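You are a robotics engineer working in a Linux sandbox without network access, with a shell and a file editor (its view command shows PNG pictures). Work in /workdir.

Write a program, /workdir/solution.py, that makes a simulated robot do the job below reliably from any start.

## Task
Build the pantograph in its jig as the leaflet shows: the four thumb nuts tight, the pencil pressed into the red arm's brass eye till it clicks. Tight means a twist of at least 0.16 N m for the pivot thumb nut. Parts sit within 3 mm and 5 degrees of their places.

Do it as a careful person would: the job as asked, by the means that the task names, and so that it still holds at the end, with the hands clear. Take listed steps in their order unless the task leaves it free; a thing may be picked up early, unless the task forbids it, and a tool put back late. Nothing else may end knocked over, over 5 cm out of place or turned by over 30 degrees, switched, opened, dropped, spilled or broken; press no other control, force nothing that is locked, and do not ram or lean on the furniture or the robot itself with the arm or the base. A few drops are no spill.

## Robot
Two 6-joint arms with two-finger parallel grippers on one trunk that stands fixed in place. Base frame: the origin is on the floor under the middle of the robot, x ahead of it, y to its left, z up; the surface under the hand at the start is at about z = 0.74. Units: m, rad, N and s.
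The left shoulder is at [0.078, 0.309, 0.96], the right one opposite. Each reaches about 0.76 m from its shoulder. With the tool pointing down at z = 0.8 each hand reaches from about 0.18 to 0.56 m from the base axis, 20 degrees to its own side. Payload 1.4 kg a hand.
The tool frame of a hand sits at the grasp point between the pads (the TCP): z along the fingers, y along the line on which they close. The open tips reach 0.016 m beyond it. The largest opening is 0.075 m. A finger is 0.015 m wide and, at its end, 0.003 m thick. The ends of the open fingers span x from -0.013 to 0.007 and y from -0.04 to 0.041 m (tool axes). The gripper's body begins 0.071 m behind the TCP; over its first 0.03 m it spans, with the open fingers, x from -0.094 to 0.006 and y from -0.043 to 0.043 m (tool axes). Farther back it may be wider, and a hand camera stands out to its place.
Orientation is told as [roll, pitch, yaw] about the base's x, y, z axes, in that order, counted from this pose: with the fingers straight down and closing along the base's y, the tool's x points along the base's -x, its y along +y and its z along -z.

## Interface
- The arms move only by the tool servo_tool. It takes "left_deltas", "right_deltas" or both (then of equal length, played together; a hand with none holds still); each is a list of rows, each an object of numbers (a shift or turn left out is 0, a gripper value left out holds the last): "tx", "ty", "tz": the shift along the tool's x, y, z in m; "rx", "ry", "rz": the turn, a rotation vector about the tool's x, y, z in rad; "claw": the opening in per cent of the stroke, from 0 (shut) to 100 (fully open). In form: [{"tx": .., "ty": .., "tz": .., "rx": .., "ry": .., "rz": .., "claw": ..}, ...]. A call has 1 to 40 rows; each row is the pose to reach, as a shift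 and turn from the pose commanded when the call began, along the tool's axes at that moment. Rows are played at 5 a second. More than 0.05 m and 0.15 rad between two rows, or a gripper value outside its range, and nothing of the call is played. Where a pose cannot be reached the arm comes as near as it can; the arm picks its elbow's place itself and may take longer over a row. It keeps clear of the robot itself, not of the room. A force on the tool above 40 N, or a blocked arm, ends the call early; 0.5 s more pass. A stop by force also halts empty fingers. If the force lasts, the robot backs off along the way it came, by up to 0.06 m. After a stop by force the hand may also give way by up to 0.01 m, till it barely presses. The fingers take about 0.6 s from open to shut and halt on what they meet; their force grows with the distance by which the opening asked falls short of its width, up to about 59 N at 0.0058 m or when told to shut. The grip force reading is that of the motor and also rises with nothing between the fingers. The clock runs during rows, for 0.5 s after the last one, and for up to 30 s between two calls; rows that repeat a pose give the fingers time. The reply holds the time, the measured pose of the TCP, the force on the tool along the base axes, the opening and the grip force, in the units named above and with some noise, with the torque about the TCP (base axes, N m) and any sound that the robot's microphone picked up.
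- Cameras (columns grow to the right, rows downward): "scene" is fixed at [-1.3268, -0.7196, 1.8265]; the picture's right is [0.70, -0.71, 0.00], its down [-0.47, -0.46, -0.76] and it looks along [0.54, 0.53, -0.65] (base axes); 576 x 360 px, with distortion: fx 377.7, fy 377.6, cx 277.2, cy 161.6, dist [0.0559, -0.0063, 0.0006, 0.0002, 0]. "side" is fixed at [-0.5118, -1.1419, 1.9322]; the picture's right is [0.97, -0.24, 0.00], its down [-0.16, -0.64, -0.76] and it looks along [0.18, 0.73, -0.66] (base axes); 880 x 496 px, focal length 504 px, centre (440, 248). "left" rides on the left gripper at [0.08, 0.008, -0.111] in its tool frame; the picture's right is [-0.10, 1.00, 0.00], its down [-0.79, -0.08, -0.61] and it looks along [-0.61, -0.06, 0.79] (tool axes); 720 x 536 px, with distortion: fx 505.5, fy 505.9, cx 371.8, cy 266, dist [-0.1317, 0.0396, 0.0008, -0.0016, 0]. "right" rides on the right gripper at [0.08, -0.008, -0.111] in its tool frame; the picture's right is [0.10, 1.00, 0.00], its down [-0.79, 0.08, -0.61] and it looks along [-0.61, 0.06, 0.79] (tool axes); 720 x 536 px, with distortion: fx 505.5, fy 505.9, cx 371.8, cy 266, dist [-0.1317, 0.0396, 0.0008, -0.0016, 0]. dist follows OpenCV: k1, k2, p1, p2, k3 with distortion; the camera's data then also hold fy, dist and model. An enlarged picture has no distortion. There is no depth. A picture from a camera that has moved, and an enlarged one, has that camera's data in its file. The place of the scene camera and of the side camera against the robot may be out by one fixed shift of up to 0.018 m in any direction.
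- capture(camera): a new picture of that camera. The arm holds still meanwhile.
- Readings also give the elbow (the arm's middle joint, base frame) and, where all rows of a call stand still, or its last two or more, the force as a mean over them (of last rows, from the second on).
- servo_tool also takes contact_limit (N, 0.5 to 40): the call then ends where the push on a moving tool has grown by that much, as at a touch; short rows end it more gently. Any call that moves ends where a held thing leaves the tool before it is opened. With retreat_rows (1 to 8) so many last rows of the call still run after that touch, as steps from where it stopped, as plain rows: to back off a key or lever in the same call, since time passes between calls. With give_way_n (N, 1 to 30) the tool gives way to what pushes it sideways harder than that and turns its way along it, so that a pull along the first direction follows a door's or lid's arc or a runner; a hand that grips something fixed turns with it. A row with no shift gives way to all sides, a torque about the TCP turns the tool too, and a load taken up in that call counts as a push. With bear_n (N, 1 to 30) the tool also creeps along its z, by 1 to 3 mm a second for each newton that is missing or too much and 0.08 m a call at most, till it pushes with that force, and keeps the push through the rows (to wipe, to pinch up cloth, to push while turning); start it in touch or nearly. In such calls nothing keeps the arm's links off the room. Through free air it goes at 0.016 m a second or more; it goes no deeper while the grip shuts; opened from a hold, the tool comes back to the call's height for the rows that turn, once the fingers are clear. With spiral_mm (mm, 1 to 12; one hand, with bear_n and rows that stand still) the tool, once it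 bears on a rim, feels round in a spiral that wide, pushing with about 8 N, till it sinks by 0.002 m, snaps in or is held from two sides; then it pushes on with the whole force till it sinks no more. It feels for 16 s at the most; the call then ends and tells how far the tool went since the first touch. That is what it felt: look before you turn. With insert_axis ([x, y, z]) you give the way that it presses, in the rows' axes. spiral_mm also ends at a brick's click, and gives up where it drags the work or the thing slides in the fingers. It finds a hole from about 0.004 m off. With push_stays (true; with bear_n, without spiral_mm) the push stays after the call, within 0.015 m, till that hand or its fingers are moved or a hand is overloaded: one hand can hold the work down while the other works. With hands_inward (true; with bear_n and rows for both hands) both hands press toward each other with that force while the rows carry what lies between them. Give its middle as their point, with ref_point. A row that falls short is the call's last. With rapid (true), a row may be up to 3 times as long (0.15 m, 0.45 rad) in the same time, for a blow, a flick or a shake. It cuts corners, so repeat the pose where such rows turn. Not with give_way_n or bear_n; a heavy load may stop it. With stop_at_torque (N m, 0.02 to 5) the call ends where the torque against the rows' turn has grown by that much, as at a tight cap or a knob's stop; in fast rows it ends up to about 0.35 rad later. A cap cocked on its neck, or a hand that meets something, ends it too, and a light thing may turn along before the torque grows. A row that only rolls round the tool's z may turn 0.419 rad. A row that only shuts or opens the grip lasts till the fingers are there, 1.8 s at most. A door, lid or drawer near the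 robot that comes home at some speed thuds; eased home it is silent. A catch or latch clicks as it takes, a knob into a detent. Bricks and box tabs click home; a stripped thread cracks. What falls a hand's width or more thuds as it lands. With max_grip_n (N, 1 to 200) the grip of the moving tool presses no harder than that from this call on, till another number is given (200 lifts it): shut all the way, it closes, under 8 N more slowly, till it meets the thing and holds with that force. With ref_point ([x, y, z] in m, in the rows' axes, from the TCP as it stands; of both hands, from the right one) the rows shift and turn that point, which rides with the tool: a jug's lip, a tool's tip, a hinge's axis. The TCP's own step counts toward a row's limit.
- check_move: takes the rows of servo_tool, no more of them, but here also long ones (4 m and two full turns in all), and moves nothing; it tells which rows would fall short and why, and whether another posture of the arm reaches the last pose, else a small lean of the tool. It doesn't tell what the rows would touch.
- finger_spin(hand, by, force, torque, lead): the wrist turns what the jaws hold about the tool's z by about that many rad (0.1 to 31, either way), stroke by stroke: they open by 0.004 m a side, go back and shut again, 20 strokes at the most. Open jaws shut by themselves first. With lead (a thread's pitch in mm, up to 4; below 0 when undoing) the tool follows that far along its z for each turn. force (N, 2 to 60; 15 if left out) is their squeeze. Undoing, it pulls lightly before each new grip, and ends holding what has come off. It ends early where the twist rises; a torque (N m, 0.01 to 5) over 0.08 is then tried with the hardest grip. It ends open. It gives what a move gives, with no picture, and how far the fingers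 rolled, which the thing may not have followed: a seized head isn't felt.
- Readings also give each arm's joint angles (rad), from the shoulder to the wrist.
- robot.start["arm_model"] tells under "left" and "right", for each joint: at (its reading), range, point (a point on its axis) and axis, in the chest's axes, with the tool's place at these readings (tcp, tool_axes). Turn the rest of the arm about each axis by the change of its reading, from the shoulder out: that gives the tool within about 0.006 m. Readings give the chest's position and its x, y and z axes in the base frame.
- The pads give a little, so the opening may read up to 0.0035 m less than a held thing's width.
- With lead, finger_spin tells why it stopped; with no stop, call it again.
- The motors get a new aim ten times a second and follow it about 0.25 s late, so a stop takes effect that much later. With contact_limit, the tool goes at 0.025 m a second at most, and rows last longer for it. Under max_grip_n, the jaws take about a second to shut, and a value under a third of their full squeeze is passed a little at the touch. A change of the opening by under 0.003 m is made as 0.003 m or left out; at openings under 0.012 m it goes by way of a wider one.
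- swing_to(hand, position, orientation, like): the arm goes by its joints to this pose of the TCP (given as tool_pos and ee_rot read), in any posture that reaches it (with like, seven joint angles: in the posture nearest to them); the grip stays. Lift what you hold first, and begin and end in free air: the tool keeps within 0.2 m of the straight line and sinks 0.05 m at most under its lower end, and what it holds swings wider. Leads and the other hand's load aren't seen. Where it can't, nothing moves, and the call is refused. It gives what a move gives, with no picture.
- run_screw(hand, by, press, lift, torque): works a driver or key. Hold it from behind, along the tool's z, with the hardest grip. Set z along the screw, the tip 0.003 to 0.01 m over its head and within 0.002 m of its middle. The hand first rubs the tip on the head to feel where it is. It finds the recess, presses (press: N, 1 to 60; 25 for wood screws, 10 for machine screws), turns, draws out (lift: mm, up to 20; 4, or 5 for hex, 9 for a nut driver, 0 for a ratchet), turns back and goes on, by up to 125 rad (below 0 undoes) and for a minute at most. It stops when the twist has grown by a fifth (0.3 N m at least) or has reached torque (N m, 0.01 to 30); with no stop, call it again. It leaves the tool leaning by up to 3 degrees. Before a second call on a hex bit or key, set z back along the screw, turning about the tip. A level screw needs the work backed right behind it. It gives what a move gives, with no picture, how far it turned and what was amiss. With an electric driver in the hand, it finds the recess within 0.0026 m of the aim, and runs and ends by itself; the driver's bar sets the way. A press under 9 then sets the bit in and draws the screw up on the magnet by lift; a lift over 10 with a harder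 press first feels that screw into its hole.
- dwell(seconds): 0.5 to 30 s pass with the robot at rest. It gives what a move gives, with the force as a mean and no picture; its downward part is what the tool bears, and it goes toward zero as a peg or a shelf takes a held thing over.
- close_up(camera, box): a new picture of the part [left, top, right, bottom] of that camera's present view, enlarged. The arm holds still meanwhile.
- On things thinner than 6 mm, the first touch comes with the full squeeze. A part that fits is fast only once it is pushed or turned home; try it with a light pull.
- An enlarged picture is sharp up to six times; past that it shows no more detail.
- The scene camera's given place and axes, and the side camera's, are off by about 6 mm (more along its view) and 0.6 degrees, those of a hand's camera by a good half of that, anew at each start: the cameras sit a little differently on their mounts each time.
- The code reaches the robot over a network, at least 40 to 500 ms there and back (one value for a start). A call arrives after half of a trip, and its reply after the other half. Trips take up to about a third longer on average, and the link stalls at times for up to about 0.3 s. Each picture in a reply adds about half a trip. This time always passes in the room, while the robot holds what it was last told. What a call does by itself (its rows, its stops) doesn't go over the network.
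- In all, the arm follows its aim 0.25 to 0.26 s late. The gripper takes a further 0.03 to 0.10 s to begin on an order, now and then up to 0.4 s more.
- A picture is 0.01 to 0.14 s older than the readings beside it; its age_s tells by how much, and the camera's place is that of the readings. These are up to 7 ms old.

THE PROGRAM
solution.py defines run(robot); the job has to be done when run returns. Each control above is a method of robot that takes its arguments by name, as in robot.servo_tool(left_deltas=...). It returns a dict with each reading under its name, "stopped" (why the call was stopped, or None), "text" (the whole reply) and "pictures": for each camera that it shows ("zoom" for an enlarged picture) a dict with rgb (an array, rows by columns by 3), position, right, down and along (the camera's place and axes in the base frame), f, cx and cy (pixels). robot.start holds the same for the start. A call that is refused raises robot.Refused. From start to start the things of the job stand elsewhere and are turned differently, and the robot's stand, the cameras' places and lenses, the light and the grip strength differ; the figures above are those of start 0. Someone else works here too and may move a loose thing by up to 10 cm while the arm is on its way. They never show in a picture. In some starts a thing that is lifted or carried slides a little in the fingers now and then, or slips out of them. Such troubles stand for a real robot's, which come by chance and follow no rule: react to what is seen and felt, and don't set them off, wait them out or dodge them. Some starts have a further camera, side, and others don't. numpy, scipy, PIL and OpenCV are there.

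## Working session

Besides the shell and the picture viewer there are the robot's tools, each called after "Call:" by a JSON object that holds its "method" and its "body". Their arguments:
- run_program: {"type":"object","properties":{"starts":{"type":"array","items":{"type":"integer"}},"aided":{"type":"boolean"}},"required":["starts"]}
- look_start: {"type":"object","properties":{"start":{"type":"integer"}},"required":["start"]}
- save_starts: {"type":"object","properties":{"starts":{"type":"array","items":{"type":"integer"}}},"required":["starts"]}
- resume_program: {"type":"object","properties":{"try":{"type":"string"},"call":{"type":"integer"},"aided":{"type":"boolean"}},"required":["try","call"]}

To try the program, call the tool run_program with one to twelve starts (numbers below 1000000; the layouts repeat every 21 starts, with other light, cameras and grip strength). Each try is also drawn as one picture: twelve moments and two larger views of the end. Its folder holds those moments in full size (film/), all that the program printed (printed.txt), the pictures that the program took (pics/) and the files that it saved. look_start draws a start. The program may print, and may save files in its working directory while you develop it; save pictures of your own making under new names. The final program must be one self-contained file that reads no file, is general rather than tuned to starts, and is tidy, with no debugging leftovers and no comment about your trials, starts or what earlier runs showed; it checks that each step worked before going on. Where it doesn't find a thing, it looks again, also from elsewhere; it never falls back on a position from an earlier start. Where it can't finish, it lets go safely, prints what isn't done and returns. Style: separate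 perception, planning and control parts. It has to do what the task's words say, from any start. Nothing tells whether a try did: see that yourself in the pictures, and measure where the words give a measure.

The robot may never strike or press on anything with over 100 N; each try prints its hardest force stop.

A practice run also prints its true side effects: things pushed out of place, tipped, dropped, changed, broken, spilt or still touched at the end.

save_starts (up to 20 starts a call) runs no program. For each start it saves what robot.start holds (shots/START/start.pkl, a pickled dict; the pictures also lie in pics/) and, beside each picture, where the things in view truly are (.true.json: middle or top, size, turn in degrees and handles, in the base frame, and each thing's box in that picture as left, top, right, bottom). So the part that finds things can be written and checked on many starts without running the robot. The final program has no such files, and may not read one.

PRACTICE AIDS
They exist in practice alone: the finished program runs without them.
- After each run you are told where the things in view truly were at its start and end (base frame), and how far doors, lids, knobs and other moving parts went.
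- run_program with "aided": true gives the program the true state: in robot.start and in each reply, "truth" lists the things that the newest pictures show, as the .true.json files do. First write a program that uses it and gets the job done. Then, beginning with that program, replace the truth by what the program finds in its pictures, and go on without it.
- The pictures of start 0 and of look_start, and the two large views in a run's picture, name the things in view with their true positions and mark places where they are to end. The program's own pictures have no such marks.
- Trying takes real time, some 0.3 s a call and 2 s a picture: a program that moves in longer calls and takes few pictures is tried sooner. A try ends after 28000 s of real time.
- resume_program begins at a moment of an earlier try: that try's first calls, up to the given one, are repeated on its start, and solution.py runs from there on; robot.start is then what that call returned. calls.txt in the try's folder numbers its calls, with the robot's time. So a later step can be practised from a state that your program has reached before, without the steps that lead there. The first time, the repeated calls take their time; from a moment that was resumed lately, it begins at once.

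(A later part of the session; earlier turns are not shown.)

```bash
cd /workdir; cat src/80_worker.py
```

```text
# ----------------------------------------------------------------------------
# Control: looking around, going about, and taking things
# ----------------------------------------------------------------------------

STOCK = {"pivot post": 3, "tracer post": 1, "anchor block": 1, "anchor arm": 1, "link arm": 2, "pencil arm": 1,
         "thumb nut": 4, "pencil in stand": 1, "post holder": 1}
LOOKOUTS = {"right": ((0.02, -0.34), (0.27, -0.36), (0.29, -0.1), (-0.03, -0.1)),
            "left": ((0.29, 0.03), (0.1, 0.34), (-0.03, 0.05))}
SMALL_KINDS = tuple(kind for kind in STOCK if kind not in BARS)
GRASP_WITHIN = np.array([0.0015, 0.0015, 0.0015, 0.03, 0.03, 0.03])


def kinds_like(kind):
    """The kinds that are looked for together with one."""
    return BARS if kind in BARS else SMALL_KINDS + ("pencil",) * (kind == "pencil")


def zoom_box(picture, points, least=130):
    """A part of a whole picture that shows the points."""
    at = picture.project(points)
    at = at[picture.shows(at, -40)] if picture.shows(at, -40).any() else at
    size = np.array([picture.width, picture.height])
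    half = np.array([1, 0.75]) * np.clip(((at.max(0) - at.min(0)) * (0.5, 0.67)).max() + 30, least / 2, size[1] * 0.66)
    centre = np.clip((at.max(0) + at.min(0)) / 2, half, size - half)
    return np.r_[centre - half, centre + half]


class Worker:
    def __init__(self, robot):
        self.arms = [Arm(robot, "right"), Arm(robot, "left")]
        self.scene = Scene()

    def look(self, arm):
        picture = self.scene.view(arm, arm.picture())
        self.scene.locate_hand(arm, picture)
        return picture

    def look_closely(self, arm, picture, points):
        return self.scene.view(arm, arm.picture(zoom_box(picture, points)))

    def travel(self, arm, goal, opening=None):
        """Takes a hand to the goal's joint angles, with the other one out of the way."""
        for other in self.arms:
            if other is not arm and not other.parked:
                self.park(other)
        self.fly(arm, goal, opening)

    def fly(self, arm, goal, opening=None):
        if arm.parked or not arm.in_step:
            arm.synchronise()
        arm.parked = False
        route = [goal] if self.scene.jig is None or arm.calibration.last_fix is None else transit(
            arm, Terrain(self.scene, arm.held), goal, max(arm.opening, opening or 0))
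        arm.run(route, opening)

    def park(self, arm):
        self.fly(arm, arm.home)
        arm.parked = True

    def go_and_look(self, arm, point, distance=0.33, yaws=None, opening=STROKE):
        terrain = Terrain(self.scene, arm.held) if arm.calibration.last_fix else None
        for farther in (0, 0.06, 0.12, 0.2):
            goal = view_pose(arm, terrain, point, distance + farther, yaws)
            if goal is not None:
                self.travel(arm, goal, None if arm.held else opening)
                return self.look(arm)
        return None

    def calibrate(self, arm):
        """Finds the jig with an arm's camera, and the fingers in front of it."""
        side = -arm.chain.side
        spots = [(0.48, y * side, TABLE) for y in (0.08, 0.25, -0.06)] + [(0.36, 0.1 * side, TABLE), (0.6, 0.1 * side, TABLE)]
        if self.scene.jig is not None:
            spots.insert(0, apply(self.scene.jig, (RISE, 0.05 * side, 0)))
        for spot in spots:
            self.go_and_look(arm, np.array(spot), 0.38)
            if arm.calibration.last_fix:
                break
        else:
            raise Trouble(f"the {arm.name} camera does not find the jig")
        for turn in (0.5, -0.4, 0):
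            pictures = []
            for opening, swing in ((STROKE, turn), (0, -turn)):
                spot = apply(self.scene.jig, (0.05, 0.09 * side, 0))
                self.go_and_look(arm, spot, 0.27, [heading(spot - arm.chain.shoulder) + swing], opening)
                pictures.append((arm.last_picture, arm.opening))
            if locate_fingers(arm, pictures):
                return
        raise Trouble(f"the {arm.name} camera does not find the fingers")

    def survey(self, arms, kinds, enough):
        """Looks over the table, from other sides and with the fingers otherwise, till enough is found."""
        for round_, (turn, opening) in enumerate(((0, STROKE), (0.5, 0), (-0.5, STROKE))):
            for arm, (x, y) in ((arm, spot) for arm in arms for spot in LOOKOUTS[arm.name]):
                if round_ and enough():
                    return
                point = apply(self.scene.jig, (x, y, -JIG_THICKNESS))
                yaws = heading(point - arm.chain.shoulder) + turn + np.linspace(-0.3, 0.3, 3)
                picture = self.go_and_look(arm, point, yaws=yaws, opening=opening)
                if picture is not None:
                    self.scene.search(arm, picture, kinds)

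    def prepare(self):
        for arm in self.arms:
            raised = shifted(arm.pose, Z * (1.04 - arm.pose[2, 3]))
            arm.run([np.clip(arm.calibration.motors(raised), *JOINT_RANGE.T), arm.home])
            arm.parked = True
        for arm in self.arms[::-1]:
            self.calibrate(arm)
        self.survey(self.arms, STOCK, lambda: all(len(self.scene.loose(kind)) >= count for kind, count in STOCK.items()))

    def inspect(self, arm, thing, tool=None):
        """Searches a thing's neighbourhood from close by, from the side on which it is to be taken. Tells what it saw."""
        yaws = None if tool is None else heading(tool[:3, 1]) - np.pi / 2 + np.linspace(-0.3, 0.3, 5)
        distance = 0.3 if thing.kind in BARS else 0.21
        picture = self.go_and_look(arm, thing.middle, distance, yaws) or self.go_and_look(arm, thing.middle, distance)
        score, thing.score = thing.score, 0
        seen = [] if picture is None else self.scene.search(arm, picture, kinds_like(thing.kind))
        if thing not in seen:
            thing.score = score - 0.15
        return seen

    def seek(self, kinds, point, enough):
        """Searches round a point from several sides, till enough is found."""
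        arm = self.nearest_arm(point)
        for turn, distance in ((0, 0.33), (0.6, 0.28), (-0.6, 0.28)):
            if not enough():
                yaws = heading(point - arm.chain.shoulder) + turn + np.linspace(-0.2, 0.2, 3)
                picture = self.go_and_look(arm, point, distance, yaws)
                if picture is not None:
                    self.scene.search(arm, picture, kinds)

    def nearest_arm(self, point):
        return min(self.arms, key=lambda arm: norm(point - arm.chain.shoulder) + 0.05 * arm.parked)

    def examine(self, arm, thing):
        """Measures a loose thing between the open fingers."""
        picture = self.look(arm)
        if thing.kind in BARS:
            fit = self.scene.measure(picture, thing, thing.pose, 0.002, 0.01, 0.005)
        else:
            reach = int(0.006 * picture.scale(thing.middle))
            match = match_outline(picture, self.scene.materials(arm, picture), thing.shape, thing.pose, reach)
            close = self.look_closely(arm, picture, apply(match.pose, thing.shape.corners))
            fit = self.scene.measure(close, thing, match.pose, 0.002, 0.04)
        if fit.support < 0.5:
            self.scene.things.remove(thing)
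            raise Trouble(f"the {thing.kind} is not where it was")
        thing.pose = fit.pose

    def take_hold(self, thing, move):
        arm, grasp = move.arm, move.grasp
        opening, pad = grasp.width + FINGER_ROOM, apply(inv(grasp.tool), grasp.point)
        self.travel(arm, arm.calibration.motors(shifted(thing.pose @ grasp.tool, Z * HOVER)), opening)
        arm.move(shifted(thing.pose @ grasp.tool, Z * 0.022), 0.012)
        self.examine(arm, thing)
        target = thing.pose @ grasp.tool
        arm.settle(shifted(target, Z * 0.02), GRASP_WITHIN * (1.5, 1.5, 4, 1.5, 1.5, 1.5), pad)
        arm.run(arm.lowering(arm.poise(target, pad, GRASP_WITHIN, 0.006), pad))
        arm.grip(0)
        if arm.empty or not (grasp.rough or arm.spans(grasp.width)):
            raise Trouble(f"the fingers closed to {arm.opening:.4f} m on the {thing.kind}")
        slip = to_twist(inv(arm.pose @ pose(pad)) @ target @ pose(pad)) * (1, 0, 1, 0, 1, 0)
        arm.held, arm.grasp, arm.hold = thing, grasp, pose(pad) @ from_twist(slip) @ pose(-pad) @ inv(grasp.tool)
        arm.taken_at = thing.pose

    def pick(self, thing, move):
        self.take_hold(thing, move)
        tool = thing.pose @ move.grasp.tool
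        if thing.kind == "pencil in stand":
            self.scene.things.append(Thing("pencil stand", thing.pose))
            thing.kind = "pencil"
            move.arm.move(shifted(tool, Z * 0.06), 0.005)
        else:
            move.arm.move(shifted(tool, Z * HOVER), 0.012)

    def drag(self, thing, plan):
        """Presses a fingertip on a thing and pulls it over the table."""
        arm = plan.arm
        self.travel(arm, arm.calibration.motors(shifted(pressing_tool(thing, plan.turn)[0], Z * HOVER)), 0)
        self.examine(arm, thing)
        tool, tip = pressing_tool(thing, plan.turn)
        arm.settle(shifted(tool, Z * 0.015), 2 * GRASP_WITHIN, tip)
        route = arm.lowering(arm.poise(tool, tip, GRASP_WITHIN, 0.006), tip)
        arm.run(route + route[-1:], forces=[0 * Z] * len(route) + [-3 * Z], point=tip)
        if arm.miss(tool, tip)[2] > 0.009:
            raise Trouble(f"the fingertip missed the {thing.kind}")
        route = [arm.calibration.motors(shifted(tool, plan.way * k)) for k in np.linspace(0.1, 1, 10)]
        arm.run(route, forces=[-4 * Z] * len(route), point=tip)
        arm.move(shifted(arm.pose, Z * HOVER), 0.012)
        thing.pose = shifted(thing.pose, plan.way)

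    def check_hold(self, arm):
        """Measures the hand against the jig, and the held thing against the hand."""
        if arm.empty:
            raise Trouble(f"the {arm.held.kind} slipped out of the fingers")
        picture = self.look(arm)
        if arm.grasp.rough:
            return
        data = arm.last_picture
        if arm.held.kind not in BARS:
            data = arm.picture(zoom_box(picture, apply(arm.held.pose, arm.held.shape.corners)))
        fit = locate_held(arm, data)
        if fit.support > 0.5:
            arm.hold = fit.pose

    def carry(self, arm, goal):
        """Brings the held thing over a goal, and makes sure that it is still held so that it can be put there."""
        self.travel(arm, arm.calibration.motors(shifted(goal, Z * 0.04) @ inv(arm.hold)))
        self.check_hold(arm)

    def let_go(self, arm):
        arm.held.pose, arm.held = arm.load, None
        arm.grip(arm.grasp.width + FINGER_ROOM)
        arm.move(shifted(arm.pose, Z * HOVER), 0.012)

    def lay_down(self, arm, goal):
        arm.work([(shifted(goal, Z * 0.008), 0 * Z, 4), (shifted(goal, -Z * 0.002), 0 * Z, 4)], arm.held.shape.middle)
```

```bash
cd /workdir; cat src/70_arm.py
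```

```text
# ----------------------------------------------------------------------------
# Control: one arm. Its joints are springs with friction, so each is aimed past its goal.
# ----------------------------------------------------------------------------

STIFFNESS = np.array([80, 75, 80, 10, 10, 10.0])
LAG = np.array([6.5, 8, 9, 12, 12.5, 12]) / 1000
LAG_BY_LOAD = np.array([0, 1.7, 1.2, 4, 4, 0]) / 1000
SAG_BY_LOAD = np.array([0, -0.3, -0.5, 2, 0, 0]) / 1000
SCATTER = np.array([1.8, 3.5, 5, 3, 2.2, 2.2]) / 1000
SHOULDER_JOINT = np.eye(6)[1]
HOME = np.array([-0.6, 0.0, 1.55, 1.35, np.pi / 2, 0])
SUBSETS = np.array(list(itertools.product((False, True), repeat=6)))


class Trouble(Exception):
    """A step did not go as planned."""


def fewest_joints(J, miss):
    """A step of the joints against a miss. Each joint that moves adds its scatter, so few are used."""
    options = []
    for subset in SUBSETS[1:]:
        step, used = np.zeros(6), J[:, subset]
        step[subset] = np.linalg.solve(used.T @ used + np.eye(subset.sum()) / 0.05 ** 2, used.T @ miss)
        options.append((norm(miss - J @ step) ** 2 + norm(used * SCATTER[subset]) ** 2 + 0.01 * subset.sum(), step))
    return min(options, key=lambda option: option[0])[1]


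class Arm:
    def __init__(self, robot, name):
        start = robot.start
        self.robot, self.name = robot, name
        first, second = start["arm_model"][name]["point"][:2]
        self.chain = Chain(-1 if name == "left" else 1, np.add(start["chest position"], [*first[:2], second[2]]))
        self.q, self.slack, self.clicked = np.delete(start[name + "_joint angles"], 2), np.zeros(6), False
        self.read(start)
        self.aim = self.q.copy()
        mount = inv(self.chain.tool(self.q)) @ reported_pose(start["pictures"][name])
        self.calibration = Calibration(self.chain, mount)
        self.held = self.hold = self.grasp = self.taken_at = self.last_picture = None
        self.home, self.parked, self.in_step, self.troubles = HOME, False, True, []

    @property
    def pose(self):
        return self.calibration.tool(self.q, self.slack)

    @property
    def load(self):
        """The pose of the held thing."""
        return self.pose @ self.hold

    @property
    def empty(self):
        return self.opening < 0.002

    def spans(self, width):
        """Whether the shut fingers have something of this width between them."""
        return abs(self.opening + 0.001 - width) < 0.003

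    def read(self, reply, route=()):
        """Takes in a reply's readings. route is the way that the joints were meant to come."""
        q = np.delete(reply[self.name + "_joint angles"], 2)
        T = self.chain.tool(q)
        R = Rotation.from_euler("xyz", reply[self.name + "_ee_rot"]).as_matrix() @ DOWN
        miss = np.r_[reply[self.name + "_tool_pos"] - T[:3, 3], rotvec(R @ T[:3, :3].T)]
        weight = np.r_[5, 5, 5, 1, 1, 1]
        J = self.chain.jacobian(q) * weight[:, None]
        self.arrive(q + np.linalg.solve(J.T @ J + np.eye(6), J.T @ (miss * weight)), route)
        self.opening, self.squeeze = reply[self.name + "_opening"], reply[self.name + "_finger_force"]
        self.twist, self.push = reply[self.name + "_ft_torque"][2], reply[self.name + "_contact_force"][2]
        self.clicked |= any(word in str(reply.get("heard")) for word in ("click", "snap"))

    def arrive(self, q, route=()):
        slack = np.clip(self.slack - (q - self.q) / PLAY, -1, 1)
        for point in route:
            slack = np.where(abs(q - point) > 0.012, np.sign(point - q), slack)
        self.q, self.slack = q, slack

    def picture(self, box=None):
        if box is None:
            data = self.robot.capture(camera=self.name)["pictures"][self.name]
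        else:
            data = self.robot.close_up(camera=self.name, box=[int(side) for side in box])["pictures"]["zoom"]
        self.arrive(self.chain.joints(reported_pose(data) @ inv(self.calibration.mount)))
        self.last_picture = data
        return data

    def play(self, aims, opening=None, route=(), **options):
        """Plays joint aims as rows, with further rows where a step is too long."""
        steps, last = [], self.aim
        for aim in np.clip(aims, HARD_RANGE[:, 0], HARD_RANGE[:, 1]):
            speeds = [self.chain.jacobian(q) @ (aim - last) for q in (last, (last + aim) / 2, aim)]
            count = int(max(max(norm(v[:3]) / 0.046, norm(v[3:]) / 0.14) for v in speeds)) + 1
            steps += list(np.linspace(last, aim, count + 1)[1:])
            last = aim
        while steps:
            batch, steps, origin = steps[:40], steps[40:], inv(self.chain.tool(self.aim))
            rows = [dict(zip(("tx", "ty", "tz", "rx", "ry", "rz"), map(float, to_twist(origin @ self.chain.tool(aim)))))
                    for aim in batch]
            if opening is not None:
                rows = [dict(row, claw=float(np.clip(100 * opening / STROKE, 0, 100))) for row in rows]
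            reply = self.robot.servo_tool(**{self.name + "_deltas": rows}, **options)
            self.aim = batch[-1]
            self.read(reply, route)
            self.in_step &= "out of reach" not in reply["text"]
            if reply["stopped"]:
                self.recover()
                raise Trouble(f"the {self.name} arm was stopped: {reply['stopped']}")

    def recover(self):
        """After a stop the commanded pose is unknown: lets go of anything fixed, rises, and sets it anew."""
        if self.held:
            self.held.pose = self.load
        else:
            wider = float(100 * min(self.opening + FINGER_ROOM, STROKE) / STROKE)
            self.robot.servo_tool(**{self.name + "_deltas": [{"claw": wider}]})
        up = self.chain.tool(self.q)[2, :3]
        rows = [dict(zip(("tx", "ty", "tz"), map(float, up * rise))) for rise in np.linspace(0.01, 0.07, 7)]
        self.read(self.robot.servo_tool(**{self.name + "_deltas": rows}))
        self.aim = self.q
        self.synchronise()

    def synchronise(self):
        """Rows count from the commanded pose, which stops and shortfalls change: this sets it outright."""
        aim = np.clip(self.q + self.lead(self.q, 0), JOINT_RANGE[:, 0], JOINT_RANGE[:, 1])
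        T = self.chain.tool(aim)
        orientation = Rotation.from_matrix(T[:3, :3] @ DOWN).as_euler("xyz")
        try:
            self.read(self.robot.swing_to(hand=self.name, position=T[:3, 3].tolist(), orientation=orientation.tolist(),
                                          like=np.insert(aim, 2, 0).tolist()))
        except self.robot.Refused:
            self.in_step = False
        else:
            self.aim, self.in_step = aim, True

    def lead(self, q, direction):
        """How far past its goal each joint has to be aimed; direction runs from -1 to 1."""
        load = self.chain.weight(q)
        return SAG_BY_LOAD * load + direction * (LAG + LAG_BY_LOAD * abs(load))

    def run(self, route, opening=None, rest=1, forces=None, point=(0, 0, 0), fingers_first=False, **options):
        """Takes the joints along a route. forces, one for each step, are to act at a point of the tool."""
        trail, aims = self.q, []
        for k, q in enumerate(route):
            trail = q - np.clip(q - trail, -0.004, 0.004)
            direction = (q - trail) / 0.004
            aims.append(q + self.lead(q, direction) + self.calibration.x[Calibration.SLACK] * direction)
            if forces is not None:
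                aims[-1] = aims[-1] + self.chain.jacobian(q, point)[:3].T @ forces[k] / STIFFNESS
        self.play([self.aim] * fingers_first + aims + aims[-1:] * rest, opening, route[:-1], **options)

    def lowering(self, drop, point):
        """A route on which the shoulder alone lowers a point of the tool."""
        turn = -drop / self.chain.jacobian(self.q, point)[2, 1]
        return [self.q + SHOULDER_JOINT * turn * k for k in ((0.3, 0.65, 1, 1) if drop else (0,))]

    def work(self, stages, point, drop=0.0, rest=1):
        """Lowers the held thing by drop, then takes it through stages.

        A stage is the thing's pose (None to stay), the force at its point by then, and a number of rows.
        """
        point = apply(self.hold, point)
        route = self.lowering(drop, point)
        forces = [0 * Z] * len(route)
        start = self.calibration.tool(route[-1], self.slack) @ self.hold
        for T, force, count in stages:
            shares = np.linspace(0, 1, count + 1)[1:]
            route += [route[-1] if T is None else self.calibration.motors(between(start, T, k) @ inv(self.hold))
                      for k in shares]
            forces += [forces[-1] + (force - forces[-1]) * k for k in shares]
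            start = start if T is None else T
        self.run(route, rest=rest, forces=forces, point=point)

    def line(self, T, step=0.02):
        """The joints' route for a straight move of the tool."""
        start, miss = self.pose, self.miss(T)
        count = int(max(norm(miss[:3]), 0.3 * norm(miss[3:])) / step) + 1
        return [self.calibration.motors(between(start, T, k)) for k in np.linspace(0, 1, count + 1)[1:]]

    def move(self, T, step=0.02, **options):
        self.run(self.line(T, step), **options)

    def miss(self, T, point=(0, 0, 0)):
        """The shift of a point of the tool and the turn that are left to reach T, in the base's axes."""
        now = self.pose
        return np.r_[apply(T, point) - apply(now, point), rotvec(T[:3, :3] @ now[:3, :3].T)]

    def settle(self, T, within, point=(0, 0, 0), landing=False, tries=8):
        """Nudges the joints till the tool is within the given shifts and turns of T.

        When landing, it is enough that the shoulder alone can bring it there.
        """
        for attempt in range(tries + 1):
            miss, J = self.miss(T, point), self.chain.jacobian(self.q, point)
            if landing:
                arc = J[:, 1] / J[2, 1]
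                miss, J = miss - arc * miss[2], J - np.outer(arc, J[2])
            miss, J = miss / within, J / within[:, None]
            if norm(miss) < 1 + 0.1 * attempt or attempt == tries:
                return norm(miss)
            step = fewest_joints(J, miss)
            direction = np.sign(step) * (abs(step) > 0.0005)
            step += self.calibration.x[Calibration.SLACK] * (self.slack + direction) * abs(direction)
            aim = self.q + step + self.lead(self.q, direction)
            self.play([aim + direction * np.clip((self.aim + 0.7 * step - aim) * direction, 0, 0.015)])

    def poise(self, T, point, within, height=0.005):
        """Brings the held thing, or else the tool, over T so that the shoulder alone can lower it there. Tells how far."""
        tool, point = (T @ inv(self.hold), apply(self.hold, point)) if self.held else (T, point)
        q = self.calibration.motors(tool)
        self.move(self.calibration.tool(q + SHOULDER_JOINT * height / self.chain.jacobian(q, point)[2, 1], 0), 0.008)
        self.settle(tool, within, point, landing=True)
        return -self.miss(tool, point)[2]

    def grip(self, opening, force=200):
        self.play([self.aim], opening, max_grip_n=force)
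```

```bash
cd /workdir; cat src/50_scene.py src/60_terrain.py src/62_grasps.py
```

```text
# ----------------------------------------------------------------------------
# Perception: the scene as it is known, kept up to date from the hand cameras
# ----------------------------------------------------------------------------

class Thing:
    def __init__(self, kind, T, score=1.0):
        self.kind, self.pose, self.score = kind, T, score
        self.seat = None

    @property
    def shape(self):
        return SHAPES[self.kind]

    @property
    def solids(self):
        return self.shape.at(self.pose)

    @property
    def middle(self):
        return self.solids[0].middle

    def matches(self, finding):
        apart = apply(inv(self.pose), apply(finding.pose, self.shape.solids[0].middle)) - self.shape.solids[0].middle
        return finding.kind == self.kind and norm(apart * ((0.1, 1, 1) if self.kind in BARS else 1)) < 0.016


def pixel_doubt(picture, T, covariance, points):
    """How far, in pixels, the visible points of a body may lie from where they are expected."""
    at = picture.project(apply(T, points))
    J = np.stack([picture.project(apply(T @ from_twist(d * 1e-5), points)) - at for d in np.eye(6)], -1) / 1e-5
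    variance = np.einsum("nak,kl,nal->n", J, covariance, J)[picture.shows(at)]
    return float(np.sqrt(np.percentile(variance, 80))) if len(variance) else 0.0


class Scene:
    GRID = np.stack(np.meshgrid(np.arange(-0.348, 0.65, 0.004), np.arange(-0.748, 0.95, 0.004), -JIG_THICKNESS,
                                indexing="ij"), -1)[:, :, 0]

    def __init__(self):
        self.jig = None
        self.things = []
        self.table_colours = {}
        self.seen_table, self.seen_white = np.zeros((2, *self.GRID.shape[:2]), bool)

    def loose(self, *kinds):
        return sorted((thing for thing in self.things if thing.kind in kinds and thing.seat is None),
                      key=lambda thing: -thing.score)

    def seated(self, seat):
        return next((thing for thing in self.things if thing.seat == seat), None)

    def on_board(self, point):
        place = apply(inv(self.jig), point)[:2]
        return bool((BOARD[0, :2] < place).all() and (place < BOARD[2, :2]).all())

    def fixtures(self):
        """The jig, its prop, and the rails under the arms that lie on their rest."""
        solids = SHAPES["board"].at(self.jig @ pose(BOARD.mean(0))) + SHAPES["prop"].at(self.jig @ PROP)
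        for thing in self.loose(*BARS):
            if not self.on_board(thing.middle):
                solids += [SHAPES["rail"].solids[0].at(thing.pose @ pose(X * x)) for x in (-0.045, 0.045)]
        return solids

    def paper(self):
        """The cells of the table that the leaflet covers."""
        covered = self.seen_white & ~self.seen_table & (self.GRID[..., 0] > BOARD[2, 0] + 0.02)
        covered = cv2.morphologyEx(covered.astype(np.uint8), cv2.MORPH_CLOSE, np.ones((15, 15), np.uint8))
        return cv2.morphologyEx(covered * ~self.seen_table, cv2.MORPH_OPEN, np.ones((13, 13), np.uint8)) > 0

    def view(self, arm, data):
        """A picture from where the camera truly is, with the gripper masked."""
        arm.calibration.drift(arm.q)
        picture, tool = Picture(data, arm.calibration.camera(arm.q, arm.slack)), arm.pose
        if arm.held:
            arm.held.pose = tool @ arm.hold
        return picture.without([solid.at(tool) for solid in fingers(arm.opening) + [RAIL]], picture.f[0] / 100)

    def materials(self, arm, picture):
        colour = table_colour(picture) if picture.dist.any() or arm.name not in self.table_colours else None
        if colour is not None:
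            self.table_colours[arm.name] = colour
        return Materials(picture, self.table_colours.get(arm.name, USUAL_TABLE))

    def locate_hand(self, arm, picture):
        """Corrects the arm's calibration, and the picture's pose, by the jig's edges."""
        calibration, found = arm.calibration, None
        edges = jig_edges([thing.seat for thing in self.things])
        if self.jig is None:
            found = detect_jig(picture)
            if found is None:
                return False
            self.jig = pose([*found.pose[:2, 3], TABLE + JIG_THICKNESS], rz(heading(found.pose[:, 0])))
        H = calibration.sensitivity(arm.q, arm.slack, self.jig)
        covariance = calibration.doubt(H) + spread(0.0001, 0.0003)
        reach, guess = 2.5 * pixel_doubt(picture, self.jig, covariance, edges.point), self.jig
        if found or calibration.last_fix is None or reach > picture.f[0] / 12:
            found = found or detect_jig(picture)
            if found is None:
                return False
            reach, guess = 4, found.pose
        hiding = [solid for thing in self.things for solid in thing.solids] + SHAPES["prop"].at(self.jig @ PROP)
        fit = fit_edges([(picture.without(hiding, picture.f[0] / 120), lambda eye: edges)], guess, covariance,
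                        narrowing(max(reach, picture.f[0] / 80)), self.jig)
        if fit.support < 0.6 or fit.count < 25:
            return False
        calibration.learn(H, covariance, to_twist(inv(self.jig) @ fit.pose), fit.information)
        calibration.last_fix = fit
        picture.pose = self.jig @ inv(fit.pose) @ picture.pose
        return True

    def floor_at(self, picture, pixel):
        """The height and the material of what a small thing at a pixel would stand on."""
        point = picture.on_level(pixel, self.jig[2, 3] + 0.012)[0]
        place = apply(inv(self.jig), point)[:2]
        if self.on_board(point):
            return self.jig[2, 3], "wood"
        return TABLE, "table" if (WORK_AREA[0] < place).all() and (place < WORK_AREA[1]).all() else None

    def search(self, arm, picture, kinds):
        """Takes in the things of some kinds that a picture shows, and returns them. Drops those that have gone."""
        materials = self.materials(arm, picture)
        built = [solid for thing in self.things if thing.seat or thing is arm.held for solid in thing.solids]
        found = find_things(picture, materials, lambda pixel: self.floor_at(picture, pixel), kinds,
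                            built + SHAPES["prop"].at(self.jig @ PROP))
        found, seen = [self.sunk(picture, finding) for finding in found], []
        for thing in self.loose(*kinds):
            if thing is not arm.held and not any(map(thing.matches, found)) and self.has_gone(thing, picture, materials):
                self.things.remove(thing)
        for finding in found:
            distance = norm(finding.pose[:3, 3] - picture.eye)
            score = finding.score - 0.3 * distance
            if distance > 0.5:
                continue
            known = next((thing for thing in self.things if thing.matches(finding)), None)
            if known is None:
                known = Thing(finding.kind, finding.pose, score)
                self.things.append(known)
            if known.seat is None and known is not arm.held and score > known.score - 0.03:
                known.pose, known.score = finding.pose, score
                seen.append(known)
        pixels = picture.project(apply(self.jig, self.GRID))
        shown = picture.shows(pixels)
        self.seen_table |= shown & (picture.sample(materials["table"], pixels) > 0.9)
        self.seen_white |= shown & (picture.sample(materials["white"], pixels) > 0.6)
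        return seen

    def sunk(self, picture, finding):
        """A post that seems to stand over a socket stands lower, with its foot in it or, if square to it, its block."""
        if finding.kind not in POSTS or finding.pose[2, 2] < 0.9:
            return finding
        middle = apply(finding.pose, SHAPES[finding.kind].solids[0].middle)
        square_on = abs(wrap(heading((inv(self.jig) @ finding.pose)[:, 0]), np.pi / 2)) < 0.1
        point = picture.on_level(picture.project(middle), middle[2] - (0.016 if square_on else 0.008))[0]
        sockets = apply(self.jig, [SEAT[seat] for seat in POST_SEATS])
        if abs(sockets - point)[:, :2].max(1).min() > 0.007:
            return finding
        return finding._replace(pose=shifted(finding.pose, point - middle))

    def has_gone(self, thing, picture, materials):
        others = [solid for other in self.things if other is not thing for solid in other.solids]
        if picture.without(blockers=others).sees(apply(thing.pose, thing.shape.skin)).mean() < 0.8:
            return False
        reach = int(0.005 * picture.scale(thing.middle))
        return match_outline(picture, materials, thing.shape, thing.pose, reach).cover < 0.3

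    def measure(self, picture, thing, T, rise=0.003, tilt=0.04, reach=0.002):
        """Fits a thing near T, as this camera sees it."""
        others = [solid for other in self.things if other is not thing for solid in other.solids]
        return refine(picture.without(blockers=others), thing.shape, T, reach * picture.scale(T[:3, 3]), rise, tilt)

    def measure_seated(self, picture, thing, place):
        """Fits a thing in its place, at the height at which it fits best."""
        others = [solid for other in self.things if other is not thing and other.seat for solid in other.solids]
        picture = picture.without(blockers=others + self.fixtures()[:1])
        scale, fits = picture.scale(place[:3, 3]), []
        for rise in (0, 0.003, 0.006, 0.009, 0.014):
            T = shifted(place, Z * rise)
            slant = 0.01 if thing.kind in BARS else 0.03
            covariance = in_own_axes(T, (0.0007, 0.0007, 0.002), slant, thing.shape.middle)
            fits.append(fit_edges([(picture, thing.shape.edges)], T, covariance,
                                  narrowing(max(0.0025 * scale, 5), 3 * thing.shape.roughness * scale)))
        return max(fits, key=lambda fit: fit.support * min(fit.count, 30))


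def tool_picture(arm, data):
    """A picture in the tool's frame."""
    calibration = arm.calibration
    return Picture(data, calibration.mount @ from_twist(calibration.x[Calibration.CAMERA])).without([RAIL])


def locate_fingers(arm, pictures):
    """Corrects the camera's mount by the fingers' edges in pairs of a picture and the opening."""
    views = [(tool_picture(arm, data), lambda eye, edges=finger_edges(opening): edges) for data, opening in pictures]
    H = np.zeros((6, 36))
    H[:, Calibration.CAMERA] = -adjoint(views[0][0].pose)
    covariance = arm.calibration.doubt(H) + spread(0.0001, 0.0003)
    fit = fit_edges(views, np.eye(4), covariance, (24, 16, 12, 8, 5, 3, 2, 2), noise=0.8)
    if fit.support > 0.6:
        arm.calibration.learn(H, covariance, to_twist(fit.pose), fit.information)
    return fit.support > 0.6


def locate_held(arm, data):
    """Fits the held thing's pose in the tool's frame. It can slide and swing between the pads, and a round one can roll."""
    shape, hold, grasp = arm.held.shape, arm.hold, arm.grasp
    picture = tool_picture(arm, data).without(blockers=fingers(grasp.width + 0.0008))
    pad = apply(hold, grasp.point)
    across = hold[:3, 0] if arm.held.kind in BARS else unit(np.cross(Y, pad - picture.eye))
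    scale = picture.scale(hold[:3, 3])

    def fit_from(slide, swing, shift, turn):
        covariance = in_own_axes(hold, (shift, 0.0004, shift), (0.008, turn, 0.008), grasp.point)
        covariance[5, 5] += (0.12 * grasp.round * (len(symmetries_of(arm.held.kind)) == 4)) ** 2
        guess = shifted(turned(hold, Y * swing, pad), across * slide)
        return fit_edges([(picture, shape.edges)], guess, covariance, narrowing(0.004 * scale, 3 * shape.roughness * scale), hold)

    near = fit_from(0, 0, 0.0015, 0.05)
    swings = (0,) if near.support > 0.7 else (0, -0.2, 0.2, -0.4, 0.4)
    far = max((fit_from(slide, swing, 0.004, 0.2) for slide in np.linspace(-0.01, 0.01, 5) for swing in swings),
              key=lambda fit: fit.support * fit.count ** 0.5)
    return far if far.support * far.count ** 0.5 > 1.06 * near.support * near.count ** 0.5 else near

# ----------------------------------------------------------------------------
# Planning: the room that the hand has over the table
# ----------------------------------------------------------------------------

MARGINS = (0.001, 0.003, 0.006, 0.012, 0.02)


FINGER_SKINS = [skin(solid, spacing) for solid, spacing in zip(FINGER_SOLIDS[1], (0.004, 0.009))]
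BODY_SKIN = np.vstack([skin(PALM, 0.013), skin(WRIST, 0.025), skin(CAMERA_BODY, 0.009)])


def hand_points(opening):
    """Points on the fingertips, and on the rest of the hand."""
    tips, roots = (np.vstack([(points + Y * opening / 2) * (1, side, 1) for side in (-1, 1)]) for points in FINGER_SKINS)
    return tips, np.vstack([roots, BODY_SKIN])


class Terrain:
    """The height of all that stands on the table, also widened by each of the margins."""
    CELL = 0.002
    ORIGIN = np.array([-0.35, -0.75])
    SIZE = (500, 850)

    def __init__(self, scene, without=None):
        self.to_jig = inv(scene.jig)
        self.height = np.full(self.SIZE, TABLE, np.float32)
        self.height[:, int((WORK_AREA[1, 1] - self.ORIGIN[1]) / self.CELL):] = TABLE + CLUTTER_HEIGHT
        paper = cv2.resize(scene.paper().astype(np.uint8), self.SIZE[::-1], interpolation=cv2.INTER_NEAREST)
        self.height = np.maximum(self.height, TABLE + np.minimum(cv2.distanceTransform(paper, cv2.DIST_L2, 3) * 0.006, 0.3))
        for solid in scene.fixtures() + [s for thing in scene.things if thing is not without for s in thing.solids]:
            outline = cv2.convexHull((self.cells(solid.corners)[:, ::-1] * 8).round().astype(np.int32))
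            mask = cv2.fillConvexPoly(np.zeros(self.SIZE, np.uint8), outline, 1, shift=3) > 0
            self.height[mask] = np.maximum(self.height[mask], solid.corners[:, 2].max())
        self.widened = np.stack([cv2.dilate(self.height, cv2.getStructuringElement(
            cv2.MORPH_ELLIPSE, (2 * int(margin / self.CELL) + 1,) * 2)).ravel() for margin in MARGINS], 1)

    def cells(self, points):
        return (points @ self.to_jig[:2, :3].T + self.to_jig[:2, 3] - self.ORIGIN) / self.CELL

    def over(self, points):
        """How high points are over the terrain, for each margin."""
        cells = np.clip(self.cells(points) + 0.5, 0, np.subtract(self.SIZE, 1)).astype(int)
        return points[..., 2:] - self.widened[cells[..., 0] * self.SIZE[1] + cells[..., 1]]

    def rested(self, shape, T):
        """T, raised out of what it lies on."""
        points = apply(T, shape.skin)
        sunk = -self.over(points[points[:, 2] < points[:, 2].min() + 0.002])[:, 0]
        return shifted(T, Z * sunk[sunk < 0.006].max(initial=0))

    def crowding(self, tools, opening):
        """The cost of the hand's nearness to things at many poses; infinite where it would touch."""
        tips, body = hand_points(opening)
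        costs = []
        for batch in np.array_split(tools, len(tools) // 200 + 1):
            tip_room, body_room = (self.over(np.einsum("nab,pb->npa", batch[:, :3, :3], points) + batch[:, None, :3, 3]).min(1)
                                   for points in (tips, body))
            costs.append((tip_room[:, :4] < (0.0005, 0.001, 0.0015, 0.002)) @ (1e6, 1.5, 0.6, 0.2)
                         + (body_room[:, 1:] < (0.002, 0.005, 0.008, 0.012)) @ (1e6, 2.0, 0.6, 0.2))
        costs = np.concatenate(costs)
        return np.where(costs < 1e5, costs, np.inf)

# ----------------------------------------------------------------------------
# Planning: how each part may be held
# ----------------------------------------------------------------------------

Grasp = namedtuple("Grasp", "tool point width round cost rough", defaults=[False])
TIP_OUTLINE = np.array([(7.3, 12.8), (-7, 15), (-31, -16), (7.5, -16)]) / 1000
WHEEL_DEPTH = 0.005
LEANS = np.radians([-42, -32, -20, -10, 0, 10, 20, 28, 35, 41, 46, 50, 54, 58, 62, 65, 68, 71])


def pad_point(lean, depth):
    """The middle of a leaning pad, at a given height over its lowest corner."""
    height = TIP_OUTLINE @ (np.sin(lean), np.cos(lean))
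    height = height.max() - height - depth
    ends = [a + (b - a) * p / (p - q) for a, b, p, q in zip(TIP_OUTLINE, np.roll(TIP_OUTLINE, 1, 0), height, np.roll(height, 1))
            if p * q < 0]
    tip = TIP_OUTLINE[:2].mean(0)
    x, z = np.mean([tip + (end - tip) * min(1, 0.02 / norm(end - tip)) for end in ends], 0)
    return np.array([x, 0, z])


def grasps_at(point, width, depth, is_round, yaws=(0,), cost=0.0, lying=0):
    """Grasps at a point of a part, for all leans. lying is 1 or -1 for the two ways along a part on its side."""
    point = np.array(point, float)
    found = []
    for yaw, lean in itertools.product(yaws, LEANS):
        R = tool_turn(yaw, lean + lying * np.pi / 2)
        found.append(Grasp(pose(point - R @ pad_point(lean, depth), R), point, width, is_round, cost))
    return found


def askew_grasps():
    """Pinches of a lying post from any side. They may turn it, so they only serve to bring it elsewhere."""
    point, found = Z * 0.024, []
    for turn, lean in itertools.product(np.radians([30, 60, 90, 120, 150, 210, 240, 270, 300, 330]), LEANS[6:12]):
        R = rx(turn) @ tool_turn(0, lean + np.pi / 2)
        width = round(0.058 * abs(np.sin(turn)) + 0.018 * abs(np.cos(turn)), 3)
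        found.append(Grasp(pose(point - R @ pad_point(lean, 0.006), R), point, width, False, 3, True))
    return found


@functools.cache
def grasps_of(kind):
    quarter = np.arange(6) * np.pi / 12
    if kind in POSTS:
        return (grasps_at(Z * 0.045, 0.006, 0.009, True, quarter, 0.3) + grasps_at(Z * 0.026, 0.018, 0.005, False)
                + grasps_at(Z * 0.049, 0.006, 0.0045, True, quarter, 2.5) + askew_grasps()
                + sum((grasps_at(Z * 0.046, 0.006, 0.006, True, cost=0.5, lying=way)
                       + grasps_at(Z * 0.019, 0.018, 0.005, False, lying=way) for way in (-1, 1)), []))
    if kind == "anchor block":
        return (grasps_at(Z * 0.04, 0.006, 0.007, True, quarter, 0.5) + grasps_at(Z * 0.026, 0.032, 0.005, False)
                + grasps_at(Z * 0.041, 0.006, 0.004, True, quarter, 2.5)
                + sum((grasps_at(Z * 0.039, 0.006, 0.006, True, cost=0.5, lying=way) for way in (-1, 1)), []))
    if kind == "thumb nut":
        return grasps_at(Z * WHEEL, NUT_WIDTH, WHEEL_DEPTH, True)
    if kind in BARS:
        # The camera should look steeply down on one hole, a little behind the fingers.
        offsets = {-0.028: 0, -0.04: 0.4, 0.02: 4} if kind == "link arm" else {0.03: 0, 0.042: 0.2, -0.098: 2.5, -0.035: 4}
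        return sum((grasps_at((way * x, 0, z), 0.018, depth, False, (np.arccos(way),), cost + shallow)
                    for way in (1, -1) for x, cost in offsets.items()
                    for z, depth, shallow in ((0.003, 0.006, 0), (0.004, 0.003, 1.5))), [])
    return (grasps_at(Z * 0.067, 0.008, 0.008, True)
            + sum((grasps_at(Z * 0.066, 0.008, 0.004, True, cost=0.5, lying=way)
                   + grasps_at(Z * 0.047, 0.016, 0.005, True, lying=way) for way in (-1, 1)), []))


@functools.cache
def symmetries_of(kind):
    """The turns about its own axis that leave a part as it is."""
    count = 1 if kind in BARS else 4 if kind in POSTS + ("anchor block",) else 24
    return np.array([pose(R=rz(2 * np.pi * k / count)) for k in range(count)])


def nearest_alike(kind, T, other):
    """Of the poses in which a part looks as at T, the nearest to another."""
    alike = T @ symmetries_of(kind)
    return alike[np.einsum("nab,ab->n", alike[:, :3, :3], other[:3, :3]).argmax()]
```

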